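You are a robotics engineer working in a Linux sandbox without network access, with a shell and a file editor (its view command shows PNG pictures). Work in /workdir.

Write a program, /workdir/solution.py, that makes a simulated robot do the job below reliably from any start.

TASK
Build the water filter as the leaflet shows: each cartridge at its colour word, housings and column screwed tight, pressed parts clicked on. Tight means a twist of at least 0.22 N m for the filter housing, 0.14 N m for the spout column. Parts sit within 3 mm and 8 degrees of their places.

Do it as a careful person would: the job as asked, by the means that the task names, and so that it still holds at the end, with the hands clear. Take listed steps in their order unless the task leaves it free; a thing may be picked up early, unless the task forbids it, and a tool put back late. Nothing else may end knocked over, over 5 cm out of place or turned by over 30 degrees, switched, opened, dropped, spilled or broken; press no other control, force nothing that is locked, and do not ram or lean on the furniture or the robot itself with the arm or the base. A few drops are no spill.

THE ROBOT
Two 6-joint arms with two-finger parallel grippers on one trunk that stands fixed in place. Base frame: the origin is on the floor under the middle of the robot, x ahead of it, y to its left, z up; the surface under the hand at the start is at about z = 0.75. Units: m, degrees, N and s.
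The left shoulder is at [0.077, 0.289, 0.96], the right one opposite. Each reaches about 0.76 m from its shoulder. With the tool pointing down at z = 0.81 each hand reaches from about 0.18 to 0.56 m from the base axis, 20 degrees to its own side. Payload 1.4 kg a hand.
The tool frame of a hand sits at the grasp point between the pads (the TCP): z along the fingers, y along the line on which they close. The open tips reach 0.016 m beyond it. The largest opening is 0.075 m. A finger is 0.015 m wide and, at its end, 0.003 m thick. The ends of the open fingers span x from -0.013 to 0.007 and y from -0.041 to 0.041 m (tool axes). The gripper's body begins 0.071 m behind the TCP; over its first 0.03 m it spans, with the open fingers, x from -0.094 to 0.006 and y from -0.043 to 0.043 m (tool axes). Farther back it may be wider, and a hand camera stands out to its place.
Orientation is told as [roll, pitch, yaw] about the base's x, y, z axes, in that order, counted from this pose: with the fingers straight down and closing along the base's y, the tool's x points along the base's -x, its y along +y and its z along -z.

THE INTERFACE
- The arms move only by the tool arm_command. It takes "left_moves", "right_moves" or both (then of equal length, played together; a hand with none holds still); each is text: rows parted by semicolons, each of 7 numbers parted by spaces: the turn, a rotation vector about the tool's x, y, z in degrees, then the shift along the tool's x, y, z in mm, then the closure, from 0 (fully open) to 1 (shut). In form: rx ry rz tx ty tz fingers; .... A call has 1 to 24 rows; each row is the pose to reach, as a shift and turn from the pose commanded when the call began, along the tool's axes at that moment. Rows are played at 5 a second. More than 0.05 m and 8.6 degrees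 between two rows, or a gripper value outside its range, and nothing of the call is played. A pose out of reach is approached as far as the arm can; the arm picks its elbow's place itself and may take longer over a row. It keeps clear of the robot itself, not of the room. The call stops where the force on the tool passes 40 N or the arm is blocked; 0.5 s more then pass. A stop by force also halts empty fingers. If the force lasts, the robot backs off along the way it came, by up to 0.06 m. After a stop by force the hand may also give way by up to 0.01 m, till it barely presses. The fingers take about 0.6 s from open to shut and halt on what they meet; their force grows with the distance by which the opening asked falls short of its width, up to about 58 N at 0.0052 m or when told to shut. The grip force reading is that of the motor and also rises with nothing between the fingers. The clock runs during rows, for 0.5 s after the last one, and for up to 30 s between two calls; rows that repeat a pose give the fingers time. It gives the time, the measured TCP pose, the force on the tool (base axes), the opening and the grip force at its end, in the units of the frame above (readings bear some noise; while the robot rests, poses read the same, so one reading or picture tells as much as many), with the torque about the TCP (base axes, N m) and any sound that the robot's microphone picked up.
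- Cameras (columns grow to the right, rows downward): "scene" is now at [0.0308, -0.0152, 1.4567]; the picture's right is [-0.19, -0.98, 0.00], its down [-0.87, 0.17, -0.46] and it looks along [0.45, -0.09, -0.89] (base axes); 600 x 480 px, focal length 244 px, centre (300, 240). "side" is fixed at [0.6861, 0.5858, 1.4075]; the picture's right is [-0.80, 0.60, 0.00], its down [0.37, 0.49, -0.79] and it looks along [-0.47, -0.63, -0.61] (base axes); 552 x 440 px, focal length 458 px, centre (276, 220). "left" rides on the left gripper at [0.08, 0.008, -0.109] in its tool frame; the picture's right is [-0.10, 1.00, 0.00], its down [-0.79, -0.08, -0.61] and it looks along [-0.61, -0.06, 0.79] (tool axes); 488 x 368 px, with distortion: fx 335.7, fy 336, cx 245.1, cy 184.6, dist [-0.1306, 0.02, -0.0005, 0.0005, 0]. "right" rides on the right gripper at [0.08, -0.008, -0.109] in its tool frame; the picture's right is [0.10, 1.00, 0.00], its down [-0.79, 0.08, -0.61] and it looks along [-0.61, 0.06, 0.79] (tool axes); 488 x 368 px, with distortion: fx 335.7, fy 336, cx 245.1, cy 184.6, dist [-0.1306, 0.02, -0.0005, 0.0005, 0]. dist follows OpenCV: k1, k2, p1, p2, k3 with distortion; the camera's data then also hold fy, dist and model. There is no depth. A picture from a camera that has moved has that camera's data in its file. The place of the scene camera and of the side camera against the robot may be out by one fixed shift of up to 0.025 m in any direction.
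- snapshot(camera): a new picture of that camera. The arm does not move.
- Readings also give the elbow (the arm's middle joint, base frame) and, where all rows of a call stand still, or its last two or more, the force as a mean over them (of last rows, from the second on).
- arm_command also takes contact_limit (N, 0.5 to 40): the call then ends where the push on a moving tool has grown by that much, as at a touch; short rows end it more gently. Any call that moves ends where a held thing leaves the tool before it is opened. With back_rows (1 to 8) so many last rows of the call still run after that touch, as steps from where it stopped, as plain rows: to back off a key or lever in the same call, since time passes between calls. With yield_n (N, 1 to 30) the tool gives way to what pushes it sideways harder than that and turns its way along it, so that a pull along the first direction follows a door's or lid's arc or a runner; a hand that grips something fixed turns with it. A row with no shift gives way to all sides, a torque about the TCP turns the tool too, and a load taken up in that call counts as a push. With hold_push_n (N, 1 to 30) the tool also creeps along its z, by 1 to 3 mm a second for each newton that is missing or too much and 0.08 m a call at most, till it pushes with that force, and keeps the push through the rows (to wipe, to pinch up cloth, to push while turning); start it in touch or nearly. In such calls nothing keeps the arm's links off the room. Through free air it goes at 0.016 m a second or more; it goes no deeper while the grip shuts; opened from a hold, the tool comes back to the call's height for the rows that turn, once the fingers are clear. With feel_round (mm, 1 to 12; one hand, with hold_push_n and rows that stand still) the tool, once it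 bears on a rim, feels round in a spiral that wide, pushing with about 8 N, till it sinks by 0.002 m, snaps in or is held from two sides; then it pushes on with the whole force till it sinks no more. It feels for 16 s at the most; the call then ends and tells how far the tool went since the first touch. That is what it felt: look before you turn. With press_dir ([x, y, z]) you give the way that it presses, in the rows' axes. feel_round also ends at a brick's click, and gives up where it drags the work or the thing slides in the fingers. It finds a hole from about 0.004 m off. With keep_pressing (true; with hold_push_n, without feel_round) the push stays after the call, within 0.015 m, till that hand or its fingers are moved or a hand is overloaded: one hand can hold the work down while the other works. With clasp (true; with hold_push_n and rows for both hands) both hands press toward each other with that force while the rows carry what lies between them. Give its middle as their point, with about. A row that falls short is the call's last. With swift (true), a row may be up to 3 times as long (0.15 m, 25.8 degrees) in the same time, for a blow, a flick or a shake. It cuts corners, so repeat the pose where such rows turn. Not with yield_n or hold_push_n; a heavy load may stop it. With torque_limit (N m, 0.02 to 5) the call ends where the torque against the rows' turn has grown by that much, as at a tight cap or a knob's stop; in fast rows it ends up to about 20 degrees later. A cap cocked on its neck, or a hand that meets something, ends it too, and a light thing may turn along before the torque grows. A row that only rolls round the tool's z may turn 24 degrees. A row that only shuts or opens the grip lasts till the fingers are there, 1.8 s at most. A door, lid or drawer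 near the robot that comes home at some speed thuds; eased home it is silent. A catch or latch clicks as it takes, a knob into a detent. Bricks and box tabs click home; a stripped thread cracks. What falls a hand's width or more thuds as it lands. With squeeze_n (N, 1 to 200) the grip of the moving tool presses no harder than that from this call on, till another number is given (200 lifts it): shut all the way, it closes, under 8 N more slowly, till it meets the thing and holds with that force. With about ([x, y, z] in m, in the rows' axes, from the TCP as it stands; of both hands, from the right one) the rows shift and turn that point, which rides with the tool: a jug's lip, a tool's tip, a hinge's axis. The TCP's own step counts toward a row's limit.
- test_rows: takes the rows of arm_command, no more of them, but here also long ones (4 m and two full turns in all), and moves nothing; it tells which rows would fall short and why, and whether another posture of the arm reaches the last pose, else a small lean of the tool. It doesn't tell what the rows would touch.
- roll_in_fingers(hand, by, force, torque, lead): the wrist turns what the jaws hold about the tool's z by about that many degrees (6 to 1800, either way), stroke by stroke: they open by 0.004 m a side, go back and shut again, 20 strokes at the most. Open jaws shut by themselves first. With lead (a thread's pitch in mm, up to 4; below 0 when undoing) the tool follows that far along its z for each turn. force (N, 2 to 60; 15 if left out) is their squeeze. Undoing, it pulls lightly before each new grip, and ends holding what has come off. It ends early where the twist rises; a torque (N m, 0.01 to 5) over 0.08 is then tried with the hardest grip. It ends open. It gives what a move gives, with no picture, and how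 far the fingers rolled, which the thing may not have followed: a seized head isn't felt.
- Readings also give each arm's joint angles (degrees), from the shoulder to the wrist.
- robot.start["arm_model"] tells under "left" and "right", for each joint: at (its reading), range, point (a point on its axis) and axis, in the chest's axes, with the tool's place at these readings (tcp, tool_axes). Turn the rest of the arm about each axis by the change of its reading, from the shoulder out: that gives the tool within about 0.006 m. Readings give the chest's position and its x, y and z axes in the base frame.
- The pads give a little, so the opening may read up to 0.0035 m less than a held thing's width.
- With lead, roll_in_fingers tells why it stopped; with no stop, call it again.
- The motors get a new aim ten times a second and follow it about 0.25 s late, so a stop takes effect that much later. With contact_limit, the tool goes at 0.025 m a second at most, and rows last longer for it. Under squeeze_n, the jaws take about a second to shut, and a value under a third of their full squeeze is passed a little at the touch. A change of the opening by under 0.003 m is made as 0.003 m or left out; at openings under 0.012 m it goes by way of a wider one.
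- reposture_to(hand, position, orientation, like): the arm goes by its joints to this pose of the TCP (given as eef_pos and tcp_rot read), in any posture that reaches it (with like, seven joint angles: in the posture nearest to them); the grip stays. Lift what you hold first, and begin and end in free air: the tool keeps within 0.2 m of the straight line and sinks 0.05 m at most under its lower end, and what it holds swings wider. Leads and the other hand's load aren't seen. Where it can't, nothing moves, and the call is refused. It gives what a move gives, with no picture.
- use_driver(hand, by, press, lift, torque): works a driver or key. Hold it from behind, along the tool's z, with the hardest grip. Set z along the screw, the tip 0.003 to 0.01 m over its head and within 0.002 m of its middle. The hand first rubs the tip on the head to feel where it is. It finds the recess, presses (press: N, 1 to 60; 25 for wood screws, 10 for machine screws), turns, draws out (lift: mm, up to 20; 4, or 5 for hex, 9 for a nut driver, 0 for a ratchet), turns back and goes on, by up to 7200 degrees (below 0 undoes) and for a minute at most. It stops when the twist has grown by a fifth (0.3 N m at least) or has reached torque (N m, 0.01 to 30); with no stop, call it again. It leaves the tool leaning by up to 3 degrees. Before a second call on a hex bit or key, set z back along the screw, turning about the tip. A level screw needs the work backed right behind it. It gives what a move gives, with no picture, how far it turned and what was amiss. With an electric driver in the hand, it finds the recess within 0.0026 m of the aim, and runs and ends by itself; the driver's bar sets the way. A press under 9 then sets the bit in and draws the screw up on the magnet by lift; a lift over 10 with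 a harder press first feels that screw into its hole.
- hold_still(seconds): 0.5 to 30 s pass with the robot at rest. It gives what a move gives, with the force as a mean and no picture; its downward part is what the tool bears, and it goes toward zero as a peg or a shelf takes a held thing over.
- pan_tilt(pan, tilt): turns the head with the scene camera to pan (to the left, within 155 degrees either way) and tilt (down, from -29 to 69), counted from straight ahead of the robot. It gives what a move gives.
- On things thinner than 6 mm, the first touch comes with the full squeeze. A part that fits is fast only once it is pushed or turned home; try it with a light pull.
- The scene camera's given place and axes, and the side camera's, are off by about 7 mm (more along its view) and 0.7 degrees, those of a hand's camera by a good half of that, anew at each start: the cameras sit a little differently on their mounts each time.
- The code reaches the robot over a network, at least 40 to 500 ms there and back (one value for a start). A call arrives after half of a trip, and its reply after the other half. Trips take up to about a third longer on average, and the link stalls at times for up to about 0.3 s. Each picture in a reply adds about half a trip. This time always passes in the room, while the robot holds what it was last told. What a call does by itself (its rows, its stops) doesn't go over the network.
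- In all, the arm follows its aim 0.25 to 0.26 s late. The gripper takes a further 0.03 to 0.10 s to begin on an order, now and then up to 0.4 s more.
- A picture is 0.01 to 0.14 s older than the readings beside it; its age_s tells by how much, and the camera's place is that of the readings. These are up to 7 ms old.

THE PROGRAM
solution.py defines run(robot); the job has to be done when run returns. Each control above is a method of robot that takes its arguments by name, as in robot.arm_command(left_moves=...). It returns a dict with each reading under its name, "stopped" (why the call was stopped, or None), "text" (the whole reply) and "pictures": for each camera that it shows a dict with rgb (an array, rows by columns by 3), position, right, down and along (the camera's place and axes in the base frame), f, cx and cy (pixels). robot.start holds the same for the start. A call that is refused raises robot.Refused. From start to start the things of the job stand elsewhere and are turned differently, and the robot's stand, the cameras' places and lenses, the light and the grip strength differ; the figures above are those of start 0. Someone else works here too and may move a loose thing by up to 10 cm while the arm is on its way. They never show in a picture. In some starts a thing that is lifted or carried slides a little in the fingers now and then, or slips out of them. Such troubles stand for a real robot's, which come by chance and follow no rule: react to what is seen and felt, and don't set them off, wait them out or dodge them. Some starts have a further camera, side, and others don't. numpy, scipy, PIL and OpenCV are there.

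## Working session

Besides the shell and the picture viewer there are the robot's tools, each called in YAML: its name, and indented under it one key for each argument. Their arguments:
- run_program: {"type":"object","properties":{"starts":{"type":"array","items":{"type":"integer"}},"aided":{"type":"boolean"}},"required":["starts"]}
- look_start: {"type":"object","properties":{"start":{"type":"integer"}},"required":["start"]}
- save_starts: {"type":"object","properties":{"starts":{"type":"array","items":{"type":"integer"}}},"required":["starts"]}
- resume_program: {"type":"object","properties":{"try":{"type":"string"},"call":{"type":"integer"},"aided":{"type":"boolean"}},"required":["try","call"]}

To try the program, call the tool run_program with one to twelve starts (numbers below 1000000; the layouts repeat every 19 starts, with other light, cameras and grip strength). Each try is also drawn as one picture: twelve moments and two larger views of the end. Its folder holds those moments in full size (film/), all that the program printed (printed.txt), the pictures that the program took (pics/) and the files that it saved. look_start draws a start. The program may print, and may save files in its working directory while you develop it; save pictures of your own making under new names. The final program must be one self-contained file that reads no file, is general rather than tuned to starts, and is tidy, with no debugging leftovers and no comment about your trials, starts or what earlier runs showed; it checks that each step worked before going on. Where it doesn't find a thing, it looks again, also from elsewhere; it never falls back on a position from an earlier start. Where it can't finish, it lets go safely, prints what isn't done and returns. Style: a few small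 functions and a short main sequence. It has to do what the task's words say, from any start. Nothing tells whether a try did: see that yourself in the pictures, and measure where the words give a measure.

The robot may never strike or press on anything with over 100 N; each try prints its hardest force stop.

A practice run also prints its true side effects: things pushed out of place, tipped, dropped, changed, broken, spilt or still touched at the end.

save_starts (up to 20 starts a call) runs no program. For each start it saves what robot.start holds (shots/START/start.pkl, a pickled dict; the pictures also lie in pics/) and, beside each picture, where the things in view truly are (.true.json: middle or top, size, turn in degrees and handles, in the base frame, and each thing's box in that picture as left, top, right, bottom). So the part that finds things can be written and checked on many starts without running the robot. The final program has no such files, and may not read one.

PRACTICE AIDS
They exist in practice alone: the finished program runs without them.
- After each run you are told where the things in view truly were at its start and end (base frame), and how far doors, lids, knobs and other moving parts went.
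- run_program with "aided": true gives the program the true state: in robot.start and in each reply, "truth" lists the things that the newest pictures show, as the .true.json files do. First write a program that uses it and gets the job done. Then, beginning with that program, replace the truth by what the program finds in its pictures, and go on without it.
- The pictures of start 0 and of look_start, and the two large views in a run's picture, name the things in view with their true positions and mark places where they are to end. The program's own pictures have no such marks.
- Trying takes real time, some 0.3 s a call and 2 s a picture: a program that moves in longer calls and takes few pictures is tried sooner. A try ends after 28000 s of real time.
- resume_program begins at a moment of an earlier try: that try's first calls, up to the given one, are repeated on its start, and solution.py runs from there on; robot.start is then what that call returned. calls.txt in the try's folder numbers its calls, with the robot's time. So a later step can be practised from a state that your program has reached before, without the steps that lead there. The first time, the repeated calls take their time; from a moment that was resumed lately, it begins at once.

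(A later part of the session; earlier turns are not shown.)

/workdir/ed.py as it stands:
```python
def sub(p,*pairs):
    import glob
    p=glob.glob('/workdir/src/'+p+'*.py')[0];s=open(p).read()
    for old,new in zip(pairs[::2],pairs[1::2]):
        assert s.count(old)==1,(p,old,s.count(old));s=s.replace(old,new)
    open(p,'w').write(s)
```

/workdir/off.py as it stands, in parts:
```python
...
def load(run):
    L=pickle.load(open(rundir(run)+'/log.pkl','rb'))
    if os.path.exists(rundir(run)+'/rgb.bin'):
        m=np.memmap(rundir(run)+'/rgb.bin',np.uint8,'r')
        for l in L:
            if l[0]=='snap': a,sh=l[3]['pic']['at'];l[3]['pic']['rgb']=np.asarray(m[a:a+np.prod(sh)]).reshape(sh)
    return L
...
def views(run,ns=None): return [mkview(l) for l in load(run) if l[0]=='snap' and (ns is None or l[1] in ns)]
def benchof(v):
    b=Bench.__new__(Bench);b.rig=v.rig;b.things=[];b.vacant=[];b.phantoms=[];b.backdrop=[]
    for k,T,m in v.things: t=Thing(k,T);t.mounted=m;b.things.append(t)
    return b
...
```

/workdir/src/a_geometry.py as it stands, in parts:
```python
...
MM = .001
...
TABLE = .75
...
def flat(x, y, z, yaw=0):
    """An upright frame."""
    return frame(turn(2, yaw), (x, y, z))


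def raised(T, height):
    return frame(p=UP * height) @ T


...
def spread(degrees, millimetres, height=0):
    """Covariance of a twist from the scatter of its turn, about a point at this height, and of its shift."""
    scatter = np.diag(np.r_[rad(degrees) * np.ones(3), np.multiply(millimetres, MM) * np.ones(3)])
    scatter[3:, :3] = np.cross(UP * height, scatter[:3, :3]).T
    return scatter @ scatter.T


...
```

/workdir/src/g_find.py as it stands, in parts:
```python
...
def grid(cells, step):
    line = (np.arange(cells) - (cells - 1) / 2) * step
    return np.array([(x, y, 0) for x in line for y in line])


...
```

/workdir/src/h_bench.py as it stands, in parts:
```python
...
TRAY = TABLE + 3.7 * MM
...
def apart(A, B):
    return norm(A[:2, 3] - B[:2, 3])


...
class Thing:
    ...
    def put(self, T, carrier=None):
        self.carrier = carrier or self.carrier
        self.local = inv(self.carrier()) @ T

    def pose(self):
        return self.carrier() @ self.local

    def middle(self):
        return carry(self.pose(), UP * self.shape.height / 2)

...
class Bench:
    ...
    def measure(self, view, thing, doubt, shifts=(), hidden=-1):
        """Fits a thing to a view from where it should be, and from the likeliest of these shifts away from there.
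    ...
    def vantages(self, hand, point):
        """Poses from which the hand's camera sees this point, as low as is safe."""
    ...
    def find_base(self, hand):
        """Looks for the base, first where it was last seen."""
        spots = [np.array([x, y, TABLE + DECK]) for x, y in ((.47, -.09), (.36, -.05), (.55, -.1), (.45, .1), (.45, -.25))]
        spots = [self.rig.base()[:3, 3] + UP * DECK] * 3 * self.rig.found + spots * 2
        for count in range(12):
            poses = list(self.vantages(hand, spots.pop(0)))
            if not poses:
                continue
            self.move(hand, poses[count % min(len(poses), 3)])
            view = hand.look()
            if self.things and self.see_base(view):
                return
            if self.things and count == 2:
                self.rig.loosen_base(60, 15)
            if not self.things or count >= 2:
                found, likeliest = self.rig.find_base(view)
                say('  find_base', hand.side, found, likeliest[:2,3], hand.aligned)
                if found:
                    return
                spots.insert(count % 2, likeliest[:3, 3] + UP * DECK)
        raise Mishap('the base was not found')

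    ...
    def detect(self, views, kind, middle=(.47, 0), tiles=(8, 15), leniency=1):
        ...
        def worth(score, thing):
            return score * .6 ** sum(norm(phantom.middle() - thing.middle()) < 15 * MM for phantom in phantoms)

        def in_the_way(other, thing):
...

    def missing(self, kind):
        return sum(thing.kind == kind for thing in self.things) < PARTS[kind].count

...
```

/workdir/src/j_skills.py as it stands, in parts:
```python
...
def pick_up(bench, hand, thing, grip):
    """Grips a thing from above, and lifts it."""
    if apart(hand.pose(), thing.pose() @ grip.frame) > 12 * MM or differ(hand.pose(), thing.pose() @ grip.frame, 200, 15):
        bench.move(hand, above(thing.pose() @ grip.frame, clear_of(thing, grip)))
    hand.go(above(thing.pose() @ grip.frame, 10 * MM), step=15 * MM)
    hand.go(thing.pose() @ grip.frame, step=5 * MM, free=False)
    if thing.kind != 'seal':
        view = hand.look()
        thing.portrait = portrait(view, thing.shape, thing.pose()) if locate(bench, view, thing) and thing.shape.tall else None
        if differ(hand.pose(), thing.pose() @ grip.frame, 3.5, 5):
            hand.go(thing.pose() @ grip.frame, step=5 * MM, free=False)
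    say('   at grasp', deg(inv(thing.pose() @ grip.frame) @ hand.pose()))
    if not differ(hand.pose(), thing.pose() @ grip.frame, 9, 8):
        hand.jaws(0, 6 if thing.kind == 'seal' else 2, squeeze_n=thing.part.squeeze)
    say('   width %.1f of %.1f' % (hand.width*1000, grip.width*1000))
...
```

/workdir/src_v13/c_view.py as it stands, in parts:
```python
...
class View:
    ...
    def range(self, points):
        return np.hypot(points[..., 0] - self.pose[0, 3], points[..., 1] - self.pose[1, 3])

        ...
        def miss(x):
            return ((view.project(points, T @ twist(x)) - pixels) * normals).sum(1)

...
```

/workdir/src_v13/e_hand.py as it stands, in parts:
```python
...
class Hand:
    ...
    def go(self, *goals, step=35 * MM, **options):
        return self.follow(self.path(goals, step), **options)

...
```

```bash
cd /workdir && cp -r src src_v14 && sed -n '/^def pick_up/,/^    if not holds/p' src/j_skills.py && cat > e6.py <<'EOF'
from ed import sub
sub('h_', '''        """Looks for the base, first where it was last seen."""''',
 '''        """Looks for the base, first where it was last seen. Where a tall load keeps blocking the view, the other hand looks."""''',
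 '''        for count in range(12):
            poses = list(self.vantages(hand, spots.pop(0)))
''', '''        for count in range(12):
            if count == 2 and hand.load and hand.load.shape.tall:
                hand = next(other for other in self.hands if other is not hand)
            poses = list(self.vantages(hand, spots.pop(0)))
''',
 '''            return score * .6 ** sum(norm(phantom.middle() - thing.middle()) < 15 * MM for phantom in phantoms)
''', '''            return score * .6 ** self.misses(thing)
''',
 '''    def missing(self, kind):
''', '''    def misses(self, thing):
        """How often such a thing has been sought at this place in vain."""
        return sum(phantom.kind == thing.kind and norm(phantom.middle() - thing.middle()) < 15 * MM for phantom in self.phantoms)

    def missing(self, kind):
''')
sub('j_', '''    """Grips a thing from above, and lifts it."""
''', '''    """Grips a thing from above, and lifts it. A seal is gripped lower on the bare table, and after each miss."""
    lower = (thing.kind == 'seal') * 2 * MM * min(bench.misses(thing) + (thing.pose()[2, 3] < TRAY), 3)
''', '''    hand.go(thing.pose() @ grip.frame, step=5 * MM, free=False)
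    if thing.kind != 'seal':''', '''    hand.go(raised(thing.pose() @ grip.frame, -lower), step=5 * MM, free=False)
    if thing.kind != 'seal':''')
EOF
python3 e6.py && cat > x5.py <<'EOF'
_lf=leaflet
def leaflet(rig):
    L=_lf(rig);return [L[k-1] for k in ([4,5,6,10] if abs(rig.x[50])<.6 else [1,2,3])]
EOF
./b.sh x5.py
```

```text
def pick_up(bench, hand, thing, grip):
    """Grips a thing from above, and lifts it."""
    if apart(hand.pose(), thing.pose() @ grip.frame) > 12 * MM or differ(hand.pose(), thing.pose() @ grip.frame, 200, 15):
        bench.move(hand, above(thing.pose() @ grip.frame, clear_of(thing, grip)))
    hand.go(above(thing.pose() @ grip.frame, 10 * MM), step=15 * MM)
    hand.go(thing.pose() @ grip.frame, step=5 * MM, free=False)
    if thing.kind != 'seal':
        view = hand.look()
        thing.portrait = portrait(view, thing.shape, thing.pose()) if locate(bench, view, thing) and thing.shape.tall else None
        if differ(hand.pose(), thing.pose() @ grip.frame, 3.5, 5):
            hand.go(thing.pose() @ grip.frame, step=5 * MM, free=False)
    say('   at grasp', deg(inv(thing.pose() @ grip.frame) @ hand.pose()))
    if not differ(hand.pose(), thing.pose() @ grip.frame, 9, 8):
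        hand.jaws(0, 6 if thing.kind == 'seal' else 2, squeeze_n=thing.part.squeeze)
    say('   width %.1f of %.1f' % (hand.width*1000, grip.width*1000))
    if not holds(hand, grip):
```

run_program:
  starts: [343,324,337,340,341,347,328]
  aided: true

```text
start 343: the program ran to its end; ended at 1298 s after 535 calls; force stops 0; side effects: none; picture: runs/042_start343/film.png
truly, at the start (base frame, m): filter base middle [0.55, -0.14, 0.776], turned -90.0 degrees; housing seal middle [0.59, -0.348, 0.763], turned -91.0 degrees; sediment cartridge middle [0.49, 0.153, 0.808], turned -88.0 degrees; cartridge cap middle [0.392, 0.239, 0.761], turned -88.0 degrees; housing seal middle [0.664, -0.197, 0.752], turned 16.0 degrees; carbon cartridge middle [0.493, 0.063, 0.808], turned -88.0 degrees; cartridge cap middle [0.395, 0.149, 0.761], turned -88.0 degrees; housing seal middle [0.586, -0.528, 0.763], turned -91.0 degrees; mineral cartridge middle [0.486, 0.243, 0.808], turned -88.0 degrees; cartridge cap middle [0.398, 0.059, 0.761], turned -88.0 degrees; inlet strainer middle [0.391, -0.334, 0.764], turned -91.0 degrees; flow limiter middle [0.486, -0.336, 0.764], turned -91.0 degrees; filter housing middle [0.609, 0.269, 0.82], turned -164.0 degrees; filter housing middle [0.59, 0.157, 0.82], turned -88.0 degrees; filter housing middle [0.593, 0.067, 0.82], turned -88.0 degrees; inlet elbow middle [0.397, -0.399, 0.772], turned -91.0 degrees
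truly, at the end (base frame, m): filter base middle [0.55, -0.14, 0.776], turned -90.0 degrees; housing seal middle [0.572, -0.223, 0.782], turned -11.0 degrees; sediment cartridge middle [0.49, 0.153, 0.808], turned -88.0 degrees; cartridge cap middle [0.392, 0.239, 0.761], turned -88.0 degrees; housing seal middle [0.663, -0.201, 0.752], turned 18.0 degrees; carbon cartridge middle [0.493, 0.063, 0.808], turned -88.0 degrees; cartridge cap middle [0.395, 0.149, 0.761], turned -88.0 degrees; housing seal middle [0.573, -0.14, 0.782], turned 5.0 degrees; mineral cartridge middle [0.486, 0.243, 0.808], turned -88.0 degrees; cartridge cap middle [0.398, 0.059, 0.761], turned -88.0 degrees; inlet strainer middle [0.391, -0.334, 0.764], turned -91.0 degrees; flow limiter middle [0.486, -0.336, 0.764], turned -91.0 degrees; filter housing middle [0.609, 0.269, 0.82], turned -164.0 degrees; filter housing middle [0.59, 0.157, 0.82], turned -88.0 degrees; filter housing middle [0.593, 0.067, 0.82], turned -88.0 degrees; inlet elbow middle [0.397, -0.399, 0.772], turned -91.0 degrees
Stopped: no seal was found. Not mounted: seal

start 324: the program ran to its end; ended at 2093 s after 835 calls; force stops 0; side effects: none; picture: runs/042_start324/film.png
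truly, at the start (base frame, m): filter base middle [0.55, -0.14, 0.776], turned -90.0 degrees; housing seal middle [0.59, -0.348, 0.763], turned -91.0 degrees; sediment cartridge middle [0.49, 0.153, 0.808], turned -88.0 degrees; cartridge cap middle [0.392, 0.239, 0.761], turned -88.0 degrees; housing seal middle [0.664, -0.197, 0.752], turned 16.0 degrees; carbon cartridge middle [0.493, 0.063, 0.808], turned -88.0 degrees; cartridge cap middle [0.395, 0.149, 0.761], turned -88.0 degrees; housing seal middle [0.586, -0.528, 0.763], turned -91.0 degrees; mineral cartridge middle [0.486, 0.243, 0.808], turned -88.0 degrees; cartridge cap middle [0.398, 0.059, 0.761], turned -88.0 degrees; inlet strainer middle [0.391, -0.334, 0.764], turned -91.0 degrees; flow limiter middle [0.486, -0.336, 0.764], turned -91.0 degrees; filter housing middle [0.609, 0.269, 0.82], turned -164.0 degrees; filter housing middle [0.59, 0.157, 0.82], turned -88.0 degrees; filter housing middle [0.593, 0.067, 0.82], turned -88.0 degrees; inlet elbow middle [0.397, -0.399, 0.772], turned -91.0 degrees
truly, at the end (base frame, m): filter base middle [0.544, -0.143, 0.776], turned -93.0 degrees; housing seal middle [0.562, -0.225, 0.782], turned -19.0 degrees; sediment cartridge middle [0.49, 0.153, 0.808], turned -88.0 degrees; cartridge cap middle [0.392, 0.239, 0.761], turned -88.0 degrees; housing seal middle [0.708, -0.156, 0.752], turned 16.0 degrees; carbon cartridge middle [0.493, 0.063, 0.808], turned -88.0 degrees; cartridge cap middle [0.395, 0.149, 0.761], turned -88.0 degrees; housing seal middle [0.566, -0.144, 0.782], turned -40.0 degrees; mineral cartridge middle [0.486, 0.243, 0.808], turned -88.0 degrees; cartridge cap middle [0.398, 0.059, 0.761], turned -88.0 degrees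; inlet strainer middle [0.391, -0.334, 0.764], turned -91.0 degrees; flow limiter middle [0.486, -0.336, 0.764], turned -91.0 degrees; filter housing middle [0.609, 0.269, 0.82], turned -164.0 degrees; filter housing middle [0.59, 0.157, 0.82], turned -88.0 degrees; filter housing middle [0.593, 0.067, 0.82], turned -88.0 degrees; inlet elbow middle [0.397, -0.399, 0.772], turned -91.0 degrees
Stopped: no seal was found. Not mounted: seal

start 337: the program ran to its end; ended at 391 s after 158 calls; force stops 0; side effects: none; picture: runs/042_start337/film.png
truly, at the start (base frame, m): filter base middle [0.5, -0.04, 0.776], turned -90.0 degrees; housing seal middle [0.619, -0.135, 0.752], turned 66.0 degrees; sediment cartridge middle [0.45, 0.255, 0.808], turned -90.0 degrees; cartridge cap middle [0.355, 0.345, 0.761], turned -90.0 degrees; housing seal middle [0.566, -0.281, 0.76], turned 86.0 degrees; carbon cartridge middle [0.45, 0.165, 0.808], turned -90.0 degrees; cartridge cap middle [0.355, 0.255, 0.761], turned -90.0 degrees; housing seal middle [0.534, -0.444, 0.76], turned 17.0 degrees; mineral cartridge middle [0.45, 0.345, 0.808], turned -90.0 degrees; cartridge cap middle [0.355, 0.165, 0.761], turned -90.0 degrees; inlet strainer middle [0.355, -0.235, 0.764], turned -90.0 degrees; flow limiter middle [0.45, -0.235, 0.764], turned -90.0 degrees; filter housing middle [0.544, 0.462, 0.816], turned -4.0 degrees; filter housing middle [0.55, 0.255, 0.82], turned -90.0 degrees; filter housing middle [0.55, 0.165, 0.82], turned -90.0 degrees; inlet elbow middle [0.363, -0.3, 0.772], turned -90.0 degrees
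truly, at the end (base frame, m): filter base middle [0.49, -0.041, 0.776], turned -91.0 degrees; housing seal middle [0.512, -0.041, 0.782], turned 44.0 degrees; sediment cartridge middle [0.45, 0.255, 0.808], turned -90.0 degrees; cartridge cap middle [0.355, 0.345, 0.761], turned -90.0 degrees; housing seal middle [0.511, -0.123, 0.782], turned 180.0 degrees; carbon cartridge middle [0.45, 0.165, 0.808], turned -90.0 degrees; cartridge cap middle [0.355, 0.255, 0.761], turned -90.0 degrees; housing seal middle [0.514, 0.041, 0.782], turned 151.0 degrees; mineral cartridge middle [0.45, 0.345, 0.808], turned -90.0 degrees; cartridge cap middle [0.355, 0.165, 0.761], turned -90.0 degrees; inlet strainer middle [0.355, -0.235, 0.764], turned -90.0 degrees; flow limiter middle [0.45, -0.235, 0.764], turned -90.0 degrees; filter housing middle [0.544, 0.462, 0.816], turned -4.0 degrees; filter housing middle [0.55, 0.255, 0.82], turned -90.0 degrees; filter housing middle [0.55, 0.165, 0.82], turned -90.0 degrees; inlet elbow middle [0.363, -0.3, 0.772], turned -90.0 degrees

start 340: the program ran to its end; ended at 377 s after 165 calls; force stops 0; side effects: none; picture: runs/042_start340/film.png
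truly, at the start (base frame, m): filter base middle [0.45, -0.04, 0.776], turned -90.0 degrees; housing seal middle [0.497, -0.216, 0.762], turned 16.0 degrees; sediment cartridge middle [0.4, 0.255, 0.808], turned -90.0 degrees; cartridge cap middle [0.305, 0.345, 0.761], turned -90.0 degrees; housing seal middle [0.562, -0.132, 0.752], turned 13.0 degrees; carbon cartridge middle [0.4, 0.165, 0.808], turned -90.0 degrees; cartridge cap middle [0.305, 0.255, 0.761], turned -90.0 degrees; housing seal middle [0.478, -0.381, 0.762], turned 38.0 degrees; mineral cartridge middle [0.4, 0.345, 0.808], turned -90.0 degrees; cartridge cap middle [0.305, 0.165, 0.761], turned -90.0 degrees; inlet strainer middle [0.305, -0.235, 0.764], turned -90.0 degrees; flow limiter middle [0.4, -0.235, 0.764], turned -90.0 degrees; filter housing middle [0.592, 0.348, 0.816], turned 23.0 degrees; filter housing middle [0.486, 0.316, 0.82], turned -141.0 degrees; filter housing middle [0.5, 0.165, 0.82], turned -90.0 degrees; inlet elbow middle [0.313, -0.3, 0.772], turned -90.0 degrees
truly, at the end (base frame, m): filter base middle [0.448, -0.038, 0.776], turned -89.0 degrees; housing seal middle [0.471, -0.119, 0.782], turned -18.0 degrees; sediment cartridge middle [0.4, 0.255, 0.808], turned -90.0 degrees; cartridge cap middle [0.305, 0.345, 0.761], turned -90.0 degrees; housing seal middle [0.47, -0.037, 0.782], turned -12.0 degrees; carbon cartridge middle [0.4, 0.165, 0.808], turned -90.0 degrees; cartridge cap middle [0.305, 0.255, 0.761], turned -90.0 degrees; housing seal middle [0.469, 0.045, 0.782], turned 147.0 degrees; mineral cartridge middle [0.4, 0.345, 0.808], turned -90.0 degrees; cartridge cap middle [0.305, 0.165, 0.761], turned -90.0 degrees; inlet strainer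 middle [0.305, -0.235, 0.764], turned -90.0 degrees; flow limiter middle [0.4, -0.235, 0.764], turned -90.0 degrees; filter housing middle [0.592, 0.348, 0.816], turned 23.0 degrees; filter housing middle [0.486, 0.316, 0.82], turned -141.0 degrees; filter housing middle [0.5, 0.165, 0.82], turned -90.0 degrees; inlet elbow middle [0.313, -0.3, 0.772], turned -90.0 degrees

start 341: the program ran to its end; ended at 442 s after 204 calls; force stops 0; side effects: none; picture: runs/042_start341/film.png
truly, at the start (base frame, m): filter base middle [0.5, -0.14, 0.776], turned -90.0 degrees; housing seal middle [0.611, -0.219, 0.752], turned 175.0 degrees; sediment cartridge middle [0.426, 0.152, 0.808], turned -89.0 degrees; cartridge cap middle [0.33, 0.24, 0.761], turned -89.0 degrees; housing seal middle [0.565, -0.355, 0.764], turned -63.0 degrees; carbon cartridge middle [0.428, 0.062, 0.808], turned -89.0 degrees; cartridge cap middle [0.331, 0.15, 0.761], turned -89.0 degrees; housing seal middle [0.512, -0.529, 0.762], turned -113.0 degrees; mineral cartridge middle [0.425, 0.242, 0.808], turned -89.0 degrees; cartridge cap middle [0.333, 0.06, 0.761], turned -89.0 degrees; inlet strainer middle [0.332, -0.334, 0.764], turned -91.0 degrees; flow limiter middle [0.427, -0.335, 0.764], turned -91.0 degrees; filter housing middle [0.506, 0.244, 0.82], turned -127.0 degrees; filter housing middle [0.526, 0.153, 0.82], turned -89.0 degrees; filter housing middle [0.528, 0.063, 0.82], turned -89.0 degrees; inlet elbow middle [0.339, -0.399, 0.772], turned -91.0 degrees
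truly, at the end (base frame, m): filter base middle [0.484, -0.137, 0.776], turned -87.0 degrees; housing seal middle [0.507, -0.135, 0.782], turned 138.0 degrees; sediment cartridge middle [0.426, 0.152, 0.808], turned -89.0 degrees; cartridge cap middle [0.33, 0.24, 0.761], turned -89.0 degrees; housing seal middle [0.512, -0.218, 0.782], turned 16.0 degrees; carbon cartridge middle [0.428, 0.062, 0.808], turned -89.0 degrees; cartridge cap middle [0.331, 0.15, 0.761], turned -89.0 degrees; housing seal middle [0.503, -0.054, 0.782], turned 23.0 degrees; mineral cartridge middle [0.425, 0.242, 0.808], turned -89.0 degrees; cartridge cap middle [0.333, 0.06, 0.761], turned -89.0 degrees; inlet strainer middle [0.332, -0.334, 0.764], turned -91.0 degrees; flow limiter middle [0.427, -0.335, 0.764], turned -91.0 degrees; filter housing middle [0.506, 0.244, 0.82], turned -127.0 degrees; filter housing middle [0.526, 0.153, 0.82], turned -89.0 degrees; filter housing middle [0.528, 0.063, 0.82], turned -89.0 degrees; inlet elbow middle [0.339, -0.399, 0.772], turned -91.0 degrees

start 347: the program ran to its end; ended at 485 s after 222 calls; force stops 0; side effects: none; picture: runs/042_start347/film.png
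truly, at the start (base frame, m): filter base middle [0.387, -0.032, 0.776], turned 3.0 degrees; housing seal middle [0.378, -0.204, 0.76], turned 30.0 degrees; sediment cartridge middle [0.3, 0.303, 0.808], turned -93.0 degrees; cartridge cap middle [0.21, 0.398, 0.761], turned -93.0 degrees; housing seal middle [0.405, -0.285, 0.763], turned -90.0 degrees; carbon cartridge middle [0.296, 0.213, 0.808], turned -93.0 degrees; cartridge cap middle [0.205, 0.308, 0.761], turned -93.0 degrees; housing seal middle [0.405, -0.375, 0.763], turned -90.0 degrees; mineral cartridge middle [0.305, 0.393, 0.808], turned -93.0 degrees; cartridge cap middle [0.201, 0.218, 0.761], turned -93.0 degrees; inlet strainer middle [0.205, -0.185, 0.764], turned -90.0 degrees; flow limiter middle [0.3, -0.185, 0.764], turned -90.0 degrees; filter housing middle [0.428, 0.479, 0.816], turned -66.0 degrees; filter housing middle [0.4, 0.298, 0.82], turned -93.0 degrees; filter housing middle [0.395, 0.208, 0.82], turned -93.0 degrees; inlet elbow middle [0.213, -0.25, 0.772], turned -90.0 degrees
truly, at the end (base frame, m): filter base middle [0.387, -0.032, 0.776], turned 3.0 degrees; housing seal middle [0.378, -0.204, 0.76], turned 30.0 degrees; sediment cartridge middle [0.304, -0.014, 0.834], turned -153.0 degrees; cartridge cap middle [0.21, 0.398, 0.761], turned -93.0 degrees; housing seal middle [0.405, -0.285, 0.763], turned -90.0 degrees; carbon cartridge middle [0.385, -0.009, 0.834], turned -108.0 degrees; cartridge cap middle [0.205, 0.308, 0.761], turned -93.0 degrees; housing seal middle [0.405, -0.375, 0.763], turned -90.0 degrees; mineral cartridge middle [0.467, -0.005, 0.834], turned -135.0 degrees; cartridge cap middle [0.201, 0.218, 0.761], turned -93.0 degrees; inlet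 strainer middle [0.205, -0.185, 0.764], turned -90.0 degrees; flow limiter middle [0.3, -0.185, 0.764], turned -90.0 degrees; filter housing middle [0.428, 0.479, 0.816], turned -66.0 degrees; filter housing middle [0.4, 0.298, 0.82], turned -93.0 degrees; filter housing middle [0.304, -0.014, 0.851], turned -123.0 degrees; inlet elbow middle [0.213, -0.25, 0.772], turned -90.0 degrees

start 328: the program ran to its end; ended at 422 s after 214 calls; force stops 0; side effects: none; picture: runs/042_start328/film.png
truly, at the start (base frame, m): filter base middle [0.387, -0.032, 0.776], turned 3.0 degrees; housing seal middle [0.378, -0.204, 0.76], turned 30.0 degrees; sediment cartridge middle [0.3, 0.303, 0.808], turned -93.0 degrees; cartridge cap middle [0.21, 0.398, 0.761], turned -93.0 degrees; housing seal middle [0.405, -0.285, 0.763], turned -90.0 degrees; carbon cartridge middle [0.296, 0.213, 0.808], turned -93.0 degrees; cartridge cap middle [0.205, 0.308, 0.761], turned -93.0 degrees; housing seal middle [0.405, -0.375, 0.763], turned -90.0 degrees; mineral cartridge middle [0.305, 0.393, 0.808], turned -93.0 degrees; cartridge cap middle [0.201, 0.218, 0.761], turned -93.0 degrees; inlet strainer middle [0.205, -0.185, 0.764], turned -90.0 degrees; flow limiter middle [0.3, -0.185, 0.764], turned -90.0 degrees; filter housing middle [0.428, 0.479, 0.816], turned -66.0 degrees; filter housing middle [0.4, 0.298, 0.82], turned -93.0 degrees; filter housing middle [0.395, 0.208, 0.82], turned -93.0 degrees; inlet elbow middle [0.213, -0.25, 0.772], turned -90.0 degrees
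truly, at the end (base frame, m): filter base middle [0.386, -0.032, 0.776], turned 4.0 degrees; housing seal middle [0.378, -0.204, 0.76], turned 30.0 degrees; sediment cartridge middle [0.303, -0.015, 0.834], turned -153.0 degrees; cartridge cap middle [0.21, 0.398, 0.761], turned -93.0 degrees; housing seal middle [0.405, -0.285, 0.763], turned -90.0 degrees; carbon cartridge middle [0.385, -0.009, 0.834], turned -123.0 degrees; cartridge cap middle [0.205, 0.308, 0.761], turned -93.0 degrees; housing seal middle [0.405, -0.375, 0.763], turned -90.0 degrees; mineral cartridge middle [0.466, -0.004, 0.834], turned -137.0 degrees; cartridge cap middle [0.201, 0.218, 0.761], turned -93.0 degrees; inlet strainer middle [0.205, -0.185, 0.764], turned -90.0 degrees; flow limiter middle [0.3, -0.185, 0.764], turned -90.0 degrees; filter housing middle [0.428, 0.479, 0.816], turned -66.0 degrees; filter housing middle [0.4, 0.298, 0.82], turned -93.0 degrees; filter housing middle [0.303, -0.014, 0.851], turned -139.0 degrees; inlet elbow middle [0.213, -0.25, 0.772], turned -90.0 degrees
```

```bash
cd /workdir; for s in 343 324; do echo == $s; sed -n '/^MARK/,$p' runs/042_start$s/dev.txt | grep "MARK\|plan\|fit seal  \|at grasp\|width .* of\|MISHAP\|found\|NOT\|ROUTE\|   #.*s " | cut -c1-150 | head -56; done; for s in 337 340 341; do echo == $s; grep -B2 -A1 "at grasp" runs/042_start$s/dev.txt | grep -A3 -B1 "z 7[45][0-3,9]" | cut -c1-130; grep MISHAP runs/042_start$s/dev.txt; done
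```

```text
== 343
MARK 79 t=158 step 16 seal cpu 54
  plan seal [ 588. -352.  759.] 0.8 right direct p20 y-75 p20 y0 level 0
    #82 fit seal  q 0.66 seen 0.99 [-0.  -0.1  0. ] [ 0.6 -0.3  2.7] z 761.4
   at grasp [ 0.2  0.1 -0.1 -1.  -0.4 -1. ]
   width 3.3 of 4.3
MARK 100 t=236 step 17 seal cpu 58
  plan seal [ 654. -202.  759.] 7.6 right direct p41 y30 p41 y15 level 0
    #102 fit seal  q 0.67 seen 0.72 [ 2.6 -0.7 -0. ] [-2.3 -5.1 -3. ] z 755.7
   at grasp [-0.4  0.6  0.2  3.9  1.8  0.9]
   width 0.0 of 4.3
  MISHAP the fingers missed the seal 
  found seal 0.44 [ 651. -206.  758.] 0 
  plan seal [ 651. -206.  756.] 8.6 right direct p34 y0 p34 y15 level 0
    #124 fit seal  q 0.65 seen 0.56 [ 3.5  2.2 -0. ] [-2.2 -0.  -0.3] z 755.4
   at grasp [-0.   0.1 -0.2  2.1  0.1  0.9]
   width 0.0 of 4.3
  MISHAP the fingers missed the seal 
  plan seal [ 582. -536.  759.] 1.1 right direct p27 y-75 p27 y15 level 0
    #157 fit seal  q 0.72 seen 0.97 [ 0.2 -0.3  0. ] [2.7 0.7 1.7] z 760.4
   at grasp [-0.5 -0.6  0.3 -2.6  1.8 -0.1]
   width 3.0 of 4.3
MARK 169 t=389 step 18 seal cpu 85
  found seal 0.21 [182. 386. 776.] 20 
  plan seal [180. 386. 775.] 5.6 left direct p-12 y37 p34 y-30 level 0
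    #285 fit seal  q 0.02 seen 0.99 [ 4.1  2.6 -0. ] [-10.7 -11.6   6.6] z 781.5
    #287 fit seal  q 0.03 seen 0.64 [ 2.2  0.7 -0. ] [-5.3  6.5  2.9] z 777.8
    #289 fit seal  q 0.04 seen 1.00 [ 5.  12.2 -0. ] [-5.5 -1.3  2.7] z 777.5
    #291 fit seal  q 0.04 seen 1.00 [0.6 3.6 0. ] [-8.   2.5  5.9] z 780.8
  NOT THERE
  found seal 0.19 [173. 374. 776.] 20 
  plan seal [172. 374. 775.] 5.6 left direct p-12 y37 p34 y-30 level 0
    #408 fit seal  q 0.05 seen 1.00 [-1.9  7.4  0. ] [ -9.2 -11.3   5.6] z 780.5
    #410 fit seal  q 0.05 seen 1.00 [ 0.5 10.6  0. ] [-7.2  2.8  6.7] z 781.6
    #412 fit seal  q 0.08 seen 1.00 [ 1.5  8.5 -0. ] [-7.9 -9.6  7.3] z 782.1
    #414 fit seal  q 0.01 seen 1.00 [-5.5  5.6 -0. ] [ -5.2 -11.1   6.8] z 781.7
  NOT THERE
== 324
MARK 80 t=169 step 16 seal cpu 55
  plan seal [ 588. -356.  759.] 0.8 right direct p20 y-75 p20 y0 level 0
    #83 fit seal  q 0.72 seen 0.99 [ 0.1 -0.1  0. ] [1.5 2.8 2.8] z 761.5
   at grasp [ 0.5  0.3 -0.1  0.6 -2.7 -0.1]
   width 3.8 of 4.3
MARK 108 t=269 step 17 seal cpu 60
  plan seal [ 654. -206.  759.] 5.7 right direct p34 y45 p34 y15 level 0
    #111 fit seal  q 0.75 seen 1.00 [0.2 0.4 0. ] [ 6.   2.1 -8. ] z 750.7
  plan seal [ 661. -203.  751.] 6.6 right direct p34 y30 p34 y15 level 0
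    #113 fit seal  q 0.75 seen 0.92 [ 0.1 -0.  -0. ] [ 1.1  2.7 -0.7] z 750.0
   at grasp [-0.2  1.   0.4  3.5  1.4 -0.2]
   width 3.2 of 4.3
  MISHAP the tray came up with the seal 
  plan seal [ 660. -201.  754.] 8.6 right direct p40 y45 p41 y15 level 0
    #127 fit seal  q 0.74 seen 0.94 [-0.3 -0.5  0. ] [-1.8 -1.4 -4. ] z 750.0
  plan seal [ 658. -202.  750.] 9.4 right direct p34 y0 p34 y15 level 0
    #129 fit seal  q 0.75 seen 0.75 [ 0.1 -0.3 -0. ] [ 0.9  1.7 -0.2] z 749.8
   at grasp [ 0.  -0.2  0.1 -0.5  0.3  0.2]
   width 3.2 of 4.3
  MISHAP the tray came up with the seal 
  plan seal [ 659. -200.  755.] 7.2 right direct p40 y60 p41 y15 level 0
    #143 fit seal  q 0.71 seen 1.00 [-0.3 -0.4  0. ] [ 0.2 -2.5 -5.3] z 750.0
  plan seal [ 659. -203.  750.] 9.9 right direct p41 y30 p41 y15 level 0
    #145 fit seal  q 0.78 seen 0.86 [-0.2  0.1 -0. ] [0.6 0.  0.1] z 750.2
   at grasp [ 0.4 -0.1  0.1  1.9 -0.5  1.2]
   width 3.2 of 4.3
  MISHAP the tray came up with the seal 
  plan seal [ 660. -204.  752.] 9.4 right direct p41 y60 p41 y15 level 0
    #159 fit seal  q 0.73 seen 1.00 [-0.3  0.  -0. ] [-2.4  0.3 -2.1] z 749.8
  plan seal [ 586. -536.  759.] 1.8 right direct p27 y-75 p27 y15 level 0
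    #162 fit seal  q 0.75 seen 1.00 [ 0.2 -0.2  0. ] [-0.4  0.1  0.9] z 759.6
   at grasp [ 0.9  0.8 -0.1  5.2 -3.8  5.5]
   width 4.9 of 4.3
  MISHAP the tray came up with the seal 
  plan seal [ 583. -537.  768.] 0.2 right direct p27 y-30 p27 y15 level 0
    #176 fit seal  q 0.69 seen 1.00 [ 0.4 -0.8 -0. ] [-3.3  0.9 -7.4] z 760.9
   at grasp [0.  0.3 0.  0.7 0.3 0.2]
   width 3.2 of 4.3
MARK 194 t=444 step 18 seal cpu 77
  plan seal [ 657. -204.  750.] 9.6 right direct p34 y45 p34 y30 level 0
    #196 fit seal  q 0.04 seen 0.99 [-2.   3.6  0. ] [3.6 8.  3.5] z 753.3
    #198 fit seal  q 0.04 seen 0.74 [ 1.5 -5.2 -0. ] [2.2 7.6 1.8] z 751.6
    #200 fit seal  q 0.06 seen 0.53 [-0.3 -3.9 -0. ] [4.7 8.1 1.9] z 751.7
    #202 fit seal  q 0.02 seen 1.00 [ 1.4 -6.1 -0. ] [5.8 3.7 2. ] z 751.8
  NOT THERE
  found seal 0.44 [ 695. -163.  758.] 0 
  MISHAP no hand can get at the seal 
  found seal 0.47 [ 696. -165.  758.] 0 
  MISHAP no hand can get at the seal 
  found seal 0.18 [179. 374. 776.] 20 
  plan seal [178. 374. 775.] 5.7 left direct p-12 y37 p34 y-30 level 0
    #346 fit seal  q 0.02 seen 0.97 [-0.1  6.  -0. ] [-7.1 -4.7  5.2] z 780.1
    #348 fit seal  q 0.04 seen 1.00 [-9.3  8.  -0. ] [-5.7  5.5  5.1] z 779.9
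    #350 fit seal  q 0.02 seen 1.00 [-4.2  0.9  0. ] [-2.3  8.2  1.4] z 776.3
    #352 fit seal  q 0.04 seen 1.00 [-5.1  5.9  0. ] [ -5.  -13.7   7.6] z 782.4
  NOT THERE
== 337
  plan seal [ 564. -280.  759.] 1.0 right direct p10 y-75 p10 y15 level 0
    #83 fit seal  q 0.70 seen 0.92 [ 4.4 -4.5  0. ] [-0.4 -1.6  0.8] z 759.5
   at grasp [ 0.5  0.1 -0.1  0.4 -2.1  2.5]
   width 4.6 of 4.3
--
  plan seal [ 616. -137.  750.] 1.3 right direct p26 y60 p27 y30 level 0
    #114 fit seal  q 0.71 seen 0.96 [-0.4 -0.4 -0. ] [ 0.3  1.3 -0.7] z 749.1
   at grasp [ 0.4 -0.4 -0.1 -1.6 -1.8  0.7]
   width 3.1 of 4.3
--
== 340
== 341
  plan seal [ 609. -219.  750.] 1.7 right direct p20 y60 p20 y15 level 0
    #155 fit seal  q 0.70 seen 0.94 [-1.2 -0.   0. ] [ 1.8 -0.3 -1.2] z 749.3
   at grasp [ 0.  -0.1  0.1  1.2 -0.2  0.2]
   width 4.3 of 4.3
--
```

```bash
cd /workdir && grep "lag " runs/042_start*/dev.txt | tr '\n' ' ' | sed 's/runs.042_start//g; s/.dev.txt: *lag//g'; echo; python3 - <<'EOF'
import glob,re
rows=[]
for f in sorted(glob.glob('/workdir/runs/03[3-9]*/dev.txt')):
    L=open(f).read().split('\n');plan=None
    for i,l in enumerate(L):
        if l.startswith('  plan'): plan=l
        if l.startswith('   lag') and 'plan seal' in plan:
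            x=[float(v) for v in re.findall(r'-?\d+\.',plan)[:3]]
            rows.append((float(l.split()[1]),x,f[14:26]))
rows.sort();print(len(rows),rows[-8:])
print([r for r in rows if r[1][0]>630])
EOF
cat > t92.py <<'EOF'
from off import *
import copy
def tryview(run,n,true):
    v=views(run,{n})[0];b=benchof(v)
    kind,T0,T,q,pose=v.fits[0];v.pose=pose
    th=min([t for t in b.things if t.kind=='seal'],key=lambda t:apart(t.pose(),T0))
    for z in None,TABLE:
        eye=v.pose[:3,3];G=T.copy()
        if z is None: G=T0
        else: G=flat(*(eye+(T[:3,3]-eye)*(z-eye[2])/(T[2,3]-eye[2])))
        th.put(G);F,q=b.measure(v,th,spread((7,7,1),(5,5,2.5)),grid(15,2*MM))
        print(run,n,z,(F[:3,3]*1000).round(1),'q %.2f'%q)
fitted=lambda *a:None
for run,n in ('042_start343',102),('042_start343',124),('042_start324',111),('042_start343',82),('042_start343',157),('042_start337',83),('042_start324',176):
    tryview(run,n,None)
EOF
python3 t92.py
```

```text
324 4.3 324 11.6 324 9.1 324 7.5 324 9.0 324 2.8 328 -0.1 328 1.2 328 1.7 328 2.4 337 4.5 337 0.5 337 2.0 340 0.6 340 1.5 340 -0.4 341 1.3 341 3.8 341 3.3 343 1.6 343 3.8 347 0.1 347 -0.1 347 -1.9 347 1.1 
109 [(5.6, [603.0, -436.0, 759.0], '033_start159'), (5.6, [621.0, -350.0, 760.0], '033_start159'), (5.7, [492.0, -604.0, 759.0], '037_start253'), (5.7, [588.0, -386.0, 759.0], '033_start165'), (6.0, [576.0, -495.0, 758.0], '037_start255'), (7.0, [540.0, -533.0, 759.0], '033_start162'), (7.2, [588.0, -536.0, 759.0], '033_start153'), (7.3, [606.0, -220.0, 759.0], '033_start170')]
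[(-1.8, [646.0, -524.0, 759.0], '037_start254'), (0.1, [662.0, -201.0, 750.0], '037_start267'), (3.9, [642.0, -525.0, 759.0], '033_start159'), (4.7, [661.0, -203.0, 750.0], '033_start153')]
    #102 fit seal  q 0.67 seen 0.72 [ 2.6 -0.7 -0. ] [-2.3 -5.1 -3. ] z 755.7
042_start343 102 None [ 652.2 -207.6  755.7] q 0.67
    #102 fit seal  q 0.70 seen 0.82 [0.2 0.9 0. ] [ 2.5 -0.5  0.2] z 750.2
042_start343 102 0.75 [ 662.2 -201.3  750.2] q 0.70
    #124 fit seal  q 0.65 seen 0.56 [ 3.5  2.2 -0. ] [-2.2 -0.  -0.3] z 755.4
042_start343 124 None [ 648.5 -206.   755.4] q 0.65
    #124 fit seal  q 0.70 seen 0.60 [-1.6 -0.8  0. ] [ 2.1 -1.1  0.7] z 750.7
042_start343 124 0.75 [ 658.6 -205.1  750.7] q 0.70
    #111 fit seal  q 0.75 seen 1.00 [0.2 0.4 0. ] [ 6.   2.1 -8. ] z 750.7
042_start324 111 None [ 660.5 -203.4  750.7] q 0.75
    #111 fit seal  q 0.76 seen 1.00 [ 0.3 -0.   0. ] [ 0.3  0.2 -0.3] z 749.7
042_start324 111 0.75 [ 661.6 -202.6  749.7] q 0.76
    #82 fit seal  q 0.66 seen 0.99 [-0.  -0.1  0. ] [ 0.6 -0.3  2.7] z 761.4
042_start343 82 None [ 589.1 -352.8  761.4] q 0.66
    #82 fit seal  q 0.62 seen 0.97 [-1.2 -1.  -0. ] [-5.4  8.5  9.7] z 759.7
042_start343 82 0.75 [ 589.8 -353.9  759.7] q 0.62
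    #157 fit seal  q 0.72 seen 0.97 [ 0.2 -0.3  0. ] [2.7 0.7 1.7] z 760.4
042_start343 157 None [ 585.2 -534.8  760.4] q 0.72
    #157 fit seal  q 0.65 seen 0.99 [-1.5 -0.3 -0. ] [-5.8  9.3  8.5] z 758.5
042_start343 157 0.75 [ 586.4 -536.7  758.5] q 0.65
    #83 fit seal  q 0.70 seen 0.92 [ 4.4 -4.5  0. ] [-0.4 -1.6  0.8] z 759.5
042_start337 83 None [ 564.1 -282.1  759.5] q 0.70
    #83 fit seal  q 0.66 seen 0.90 [ 2.7  4.8 -0. ] [-3.4  5.2  7.9] z 757.9
042_start337 83 0.75 [ 564.7 -283.   757.9] q 0.66
    #176 fit seal  q 0.69 seen 1.00 [ 0.4 -0.8 -0. ] [-3.3  0.9 -7.4] z 760.9
042_start324 176 None [ 579.3 -536.2  760.9] q 0.69
    #176 fit seal  q 0.61 seen 1.00 [-0.3 -1.2  0. ] [-9.2  2.7  8. ] z 758.0
042_start324 176 0.75 [ 582.  -536.9  758. ] q 0.61
```

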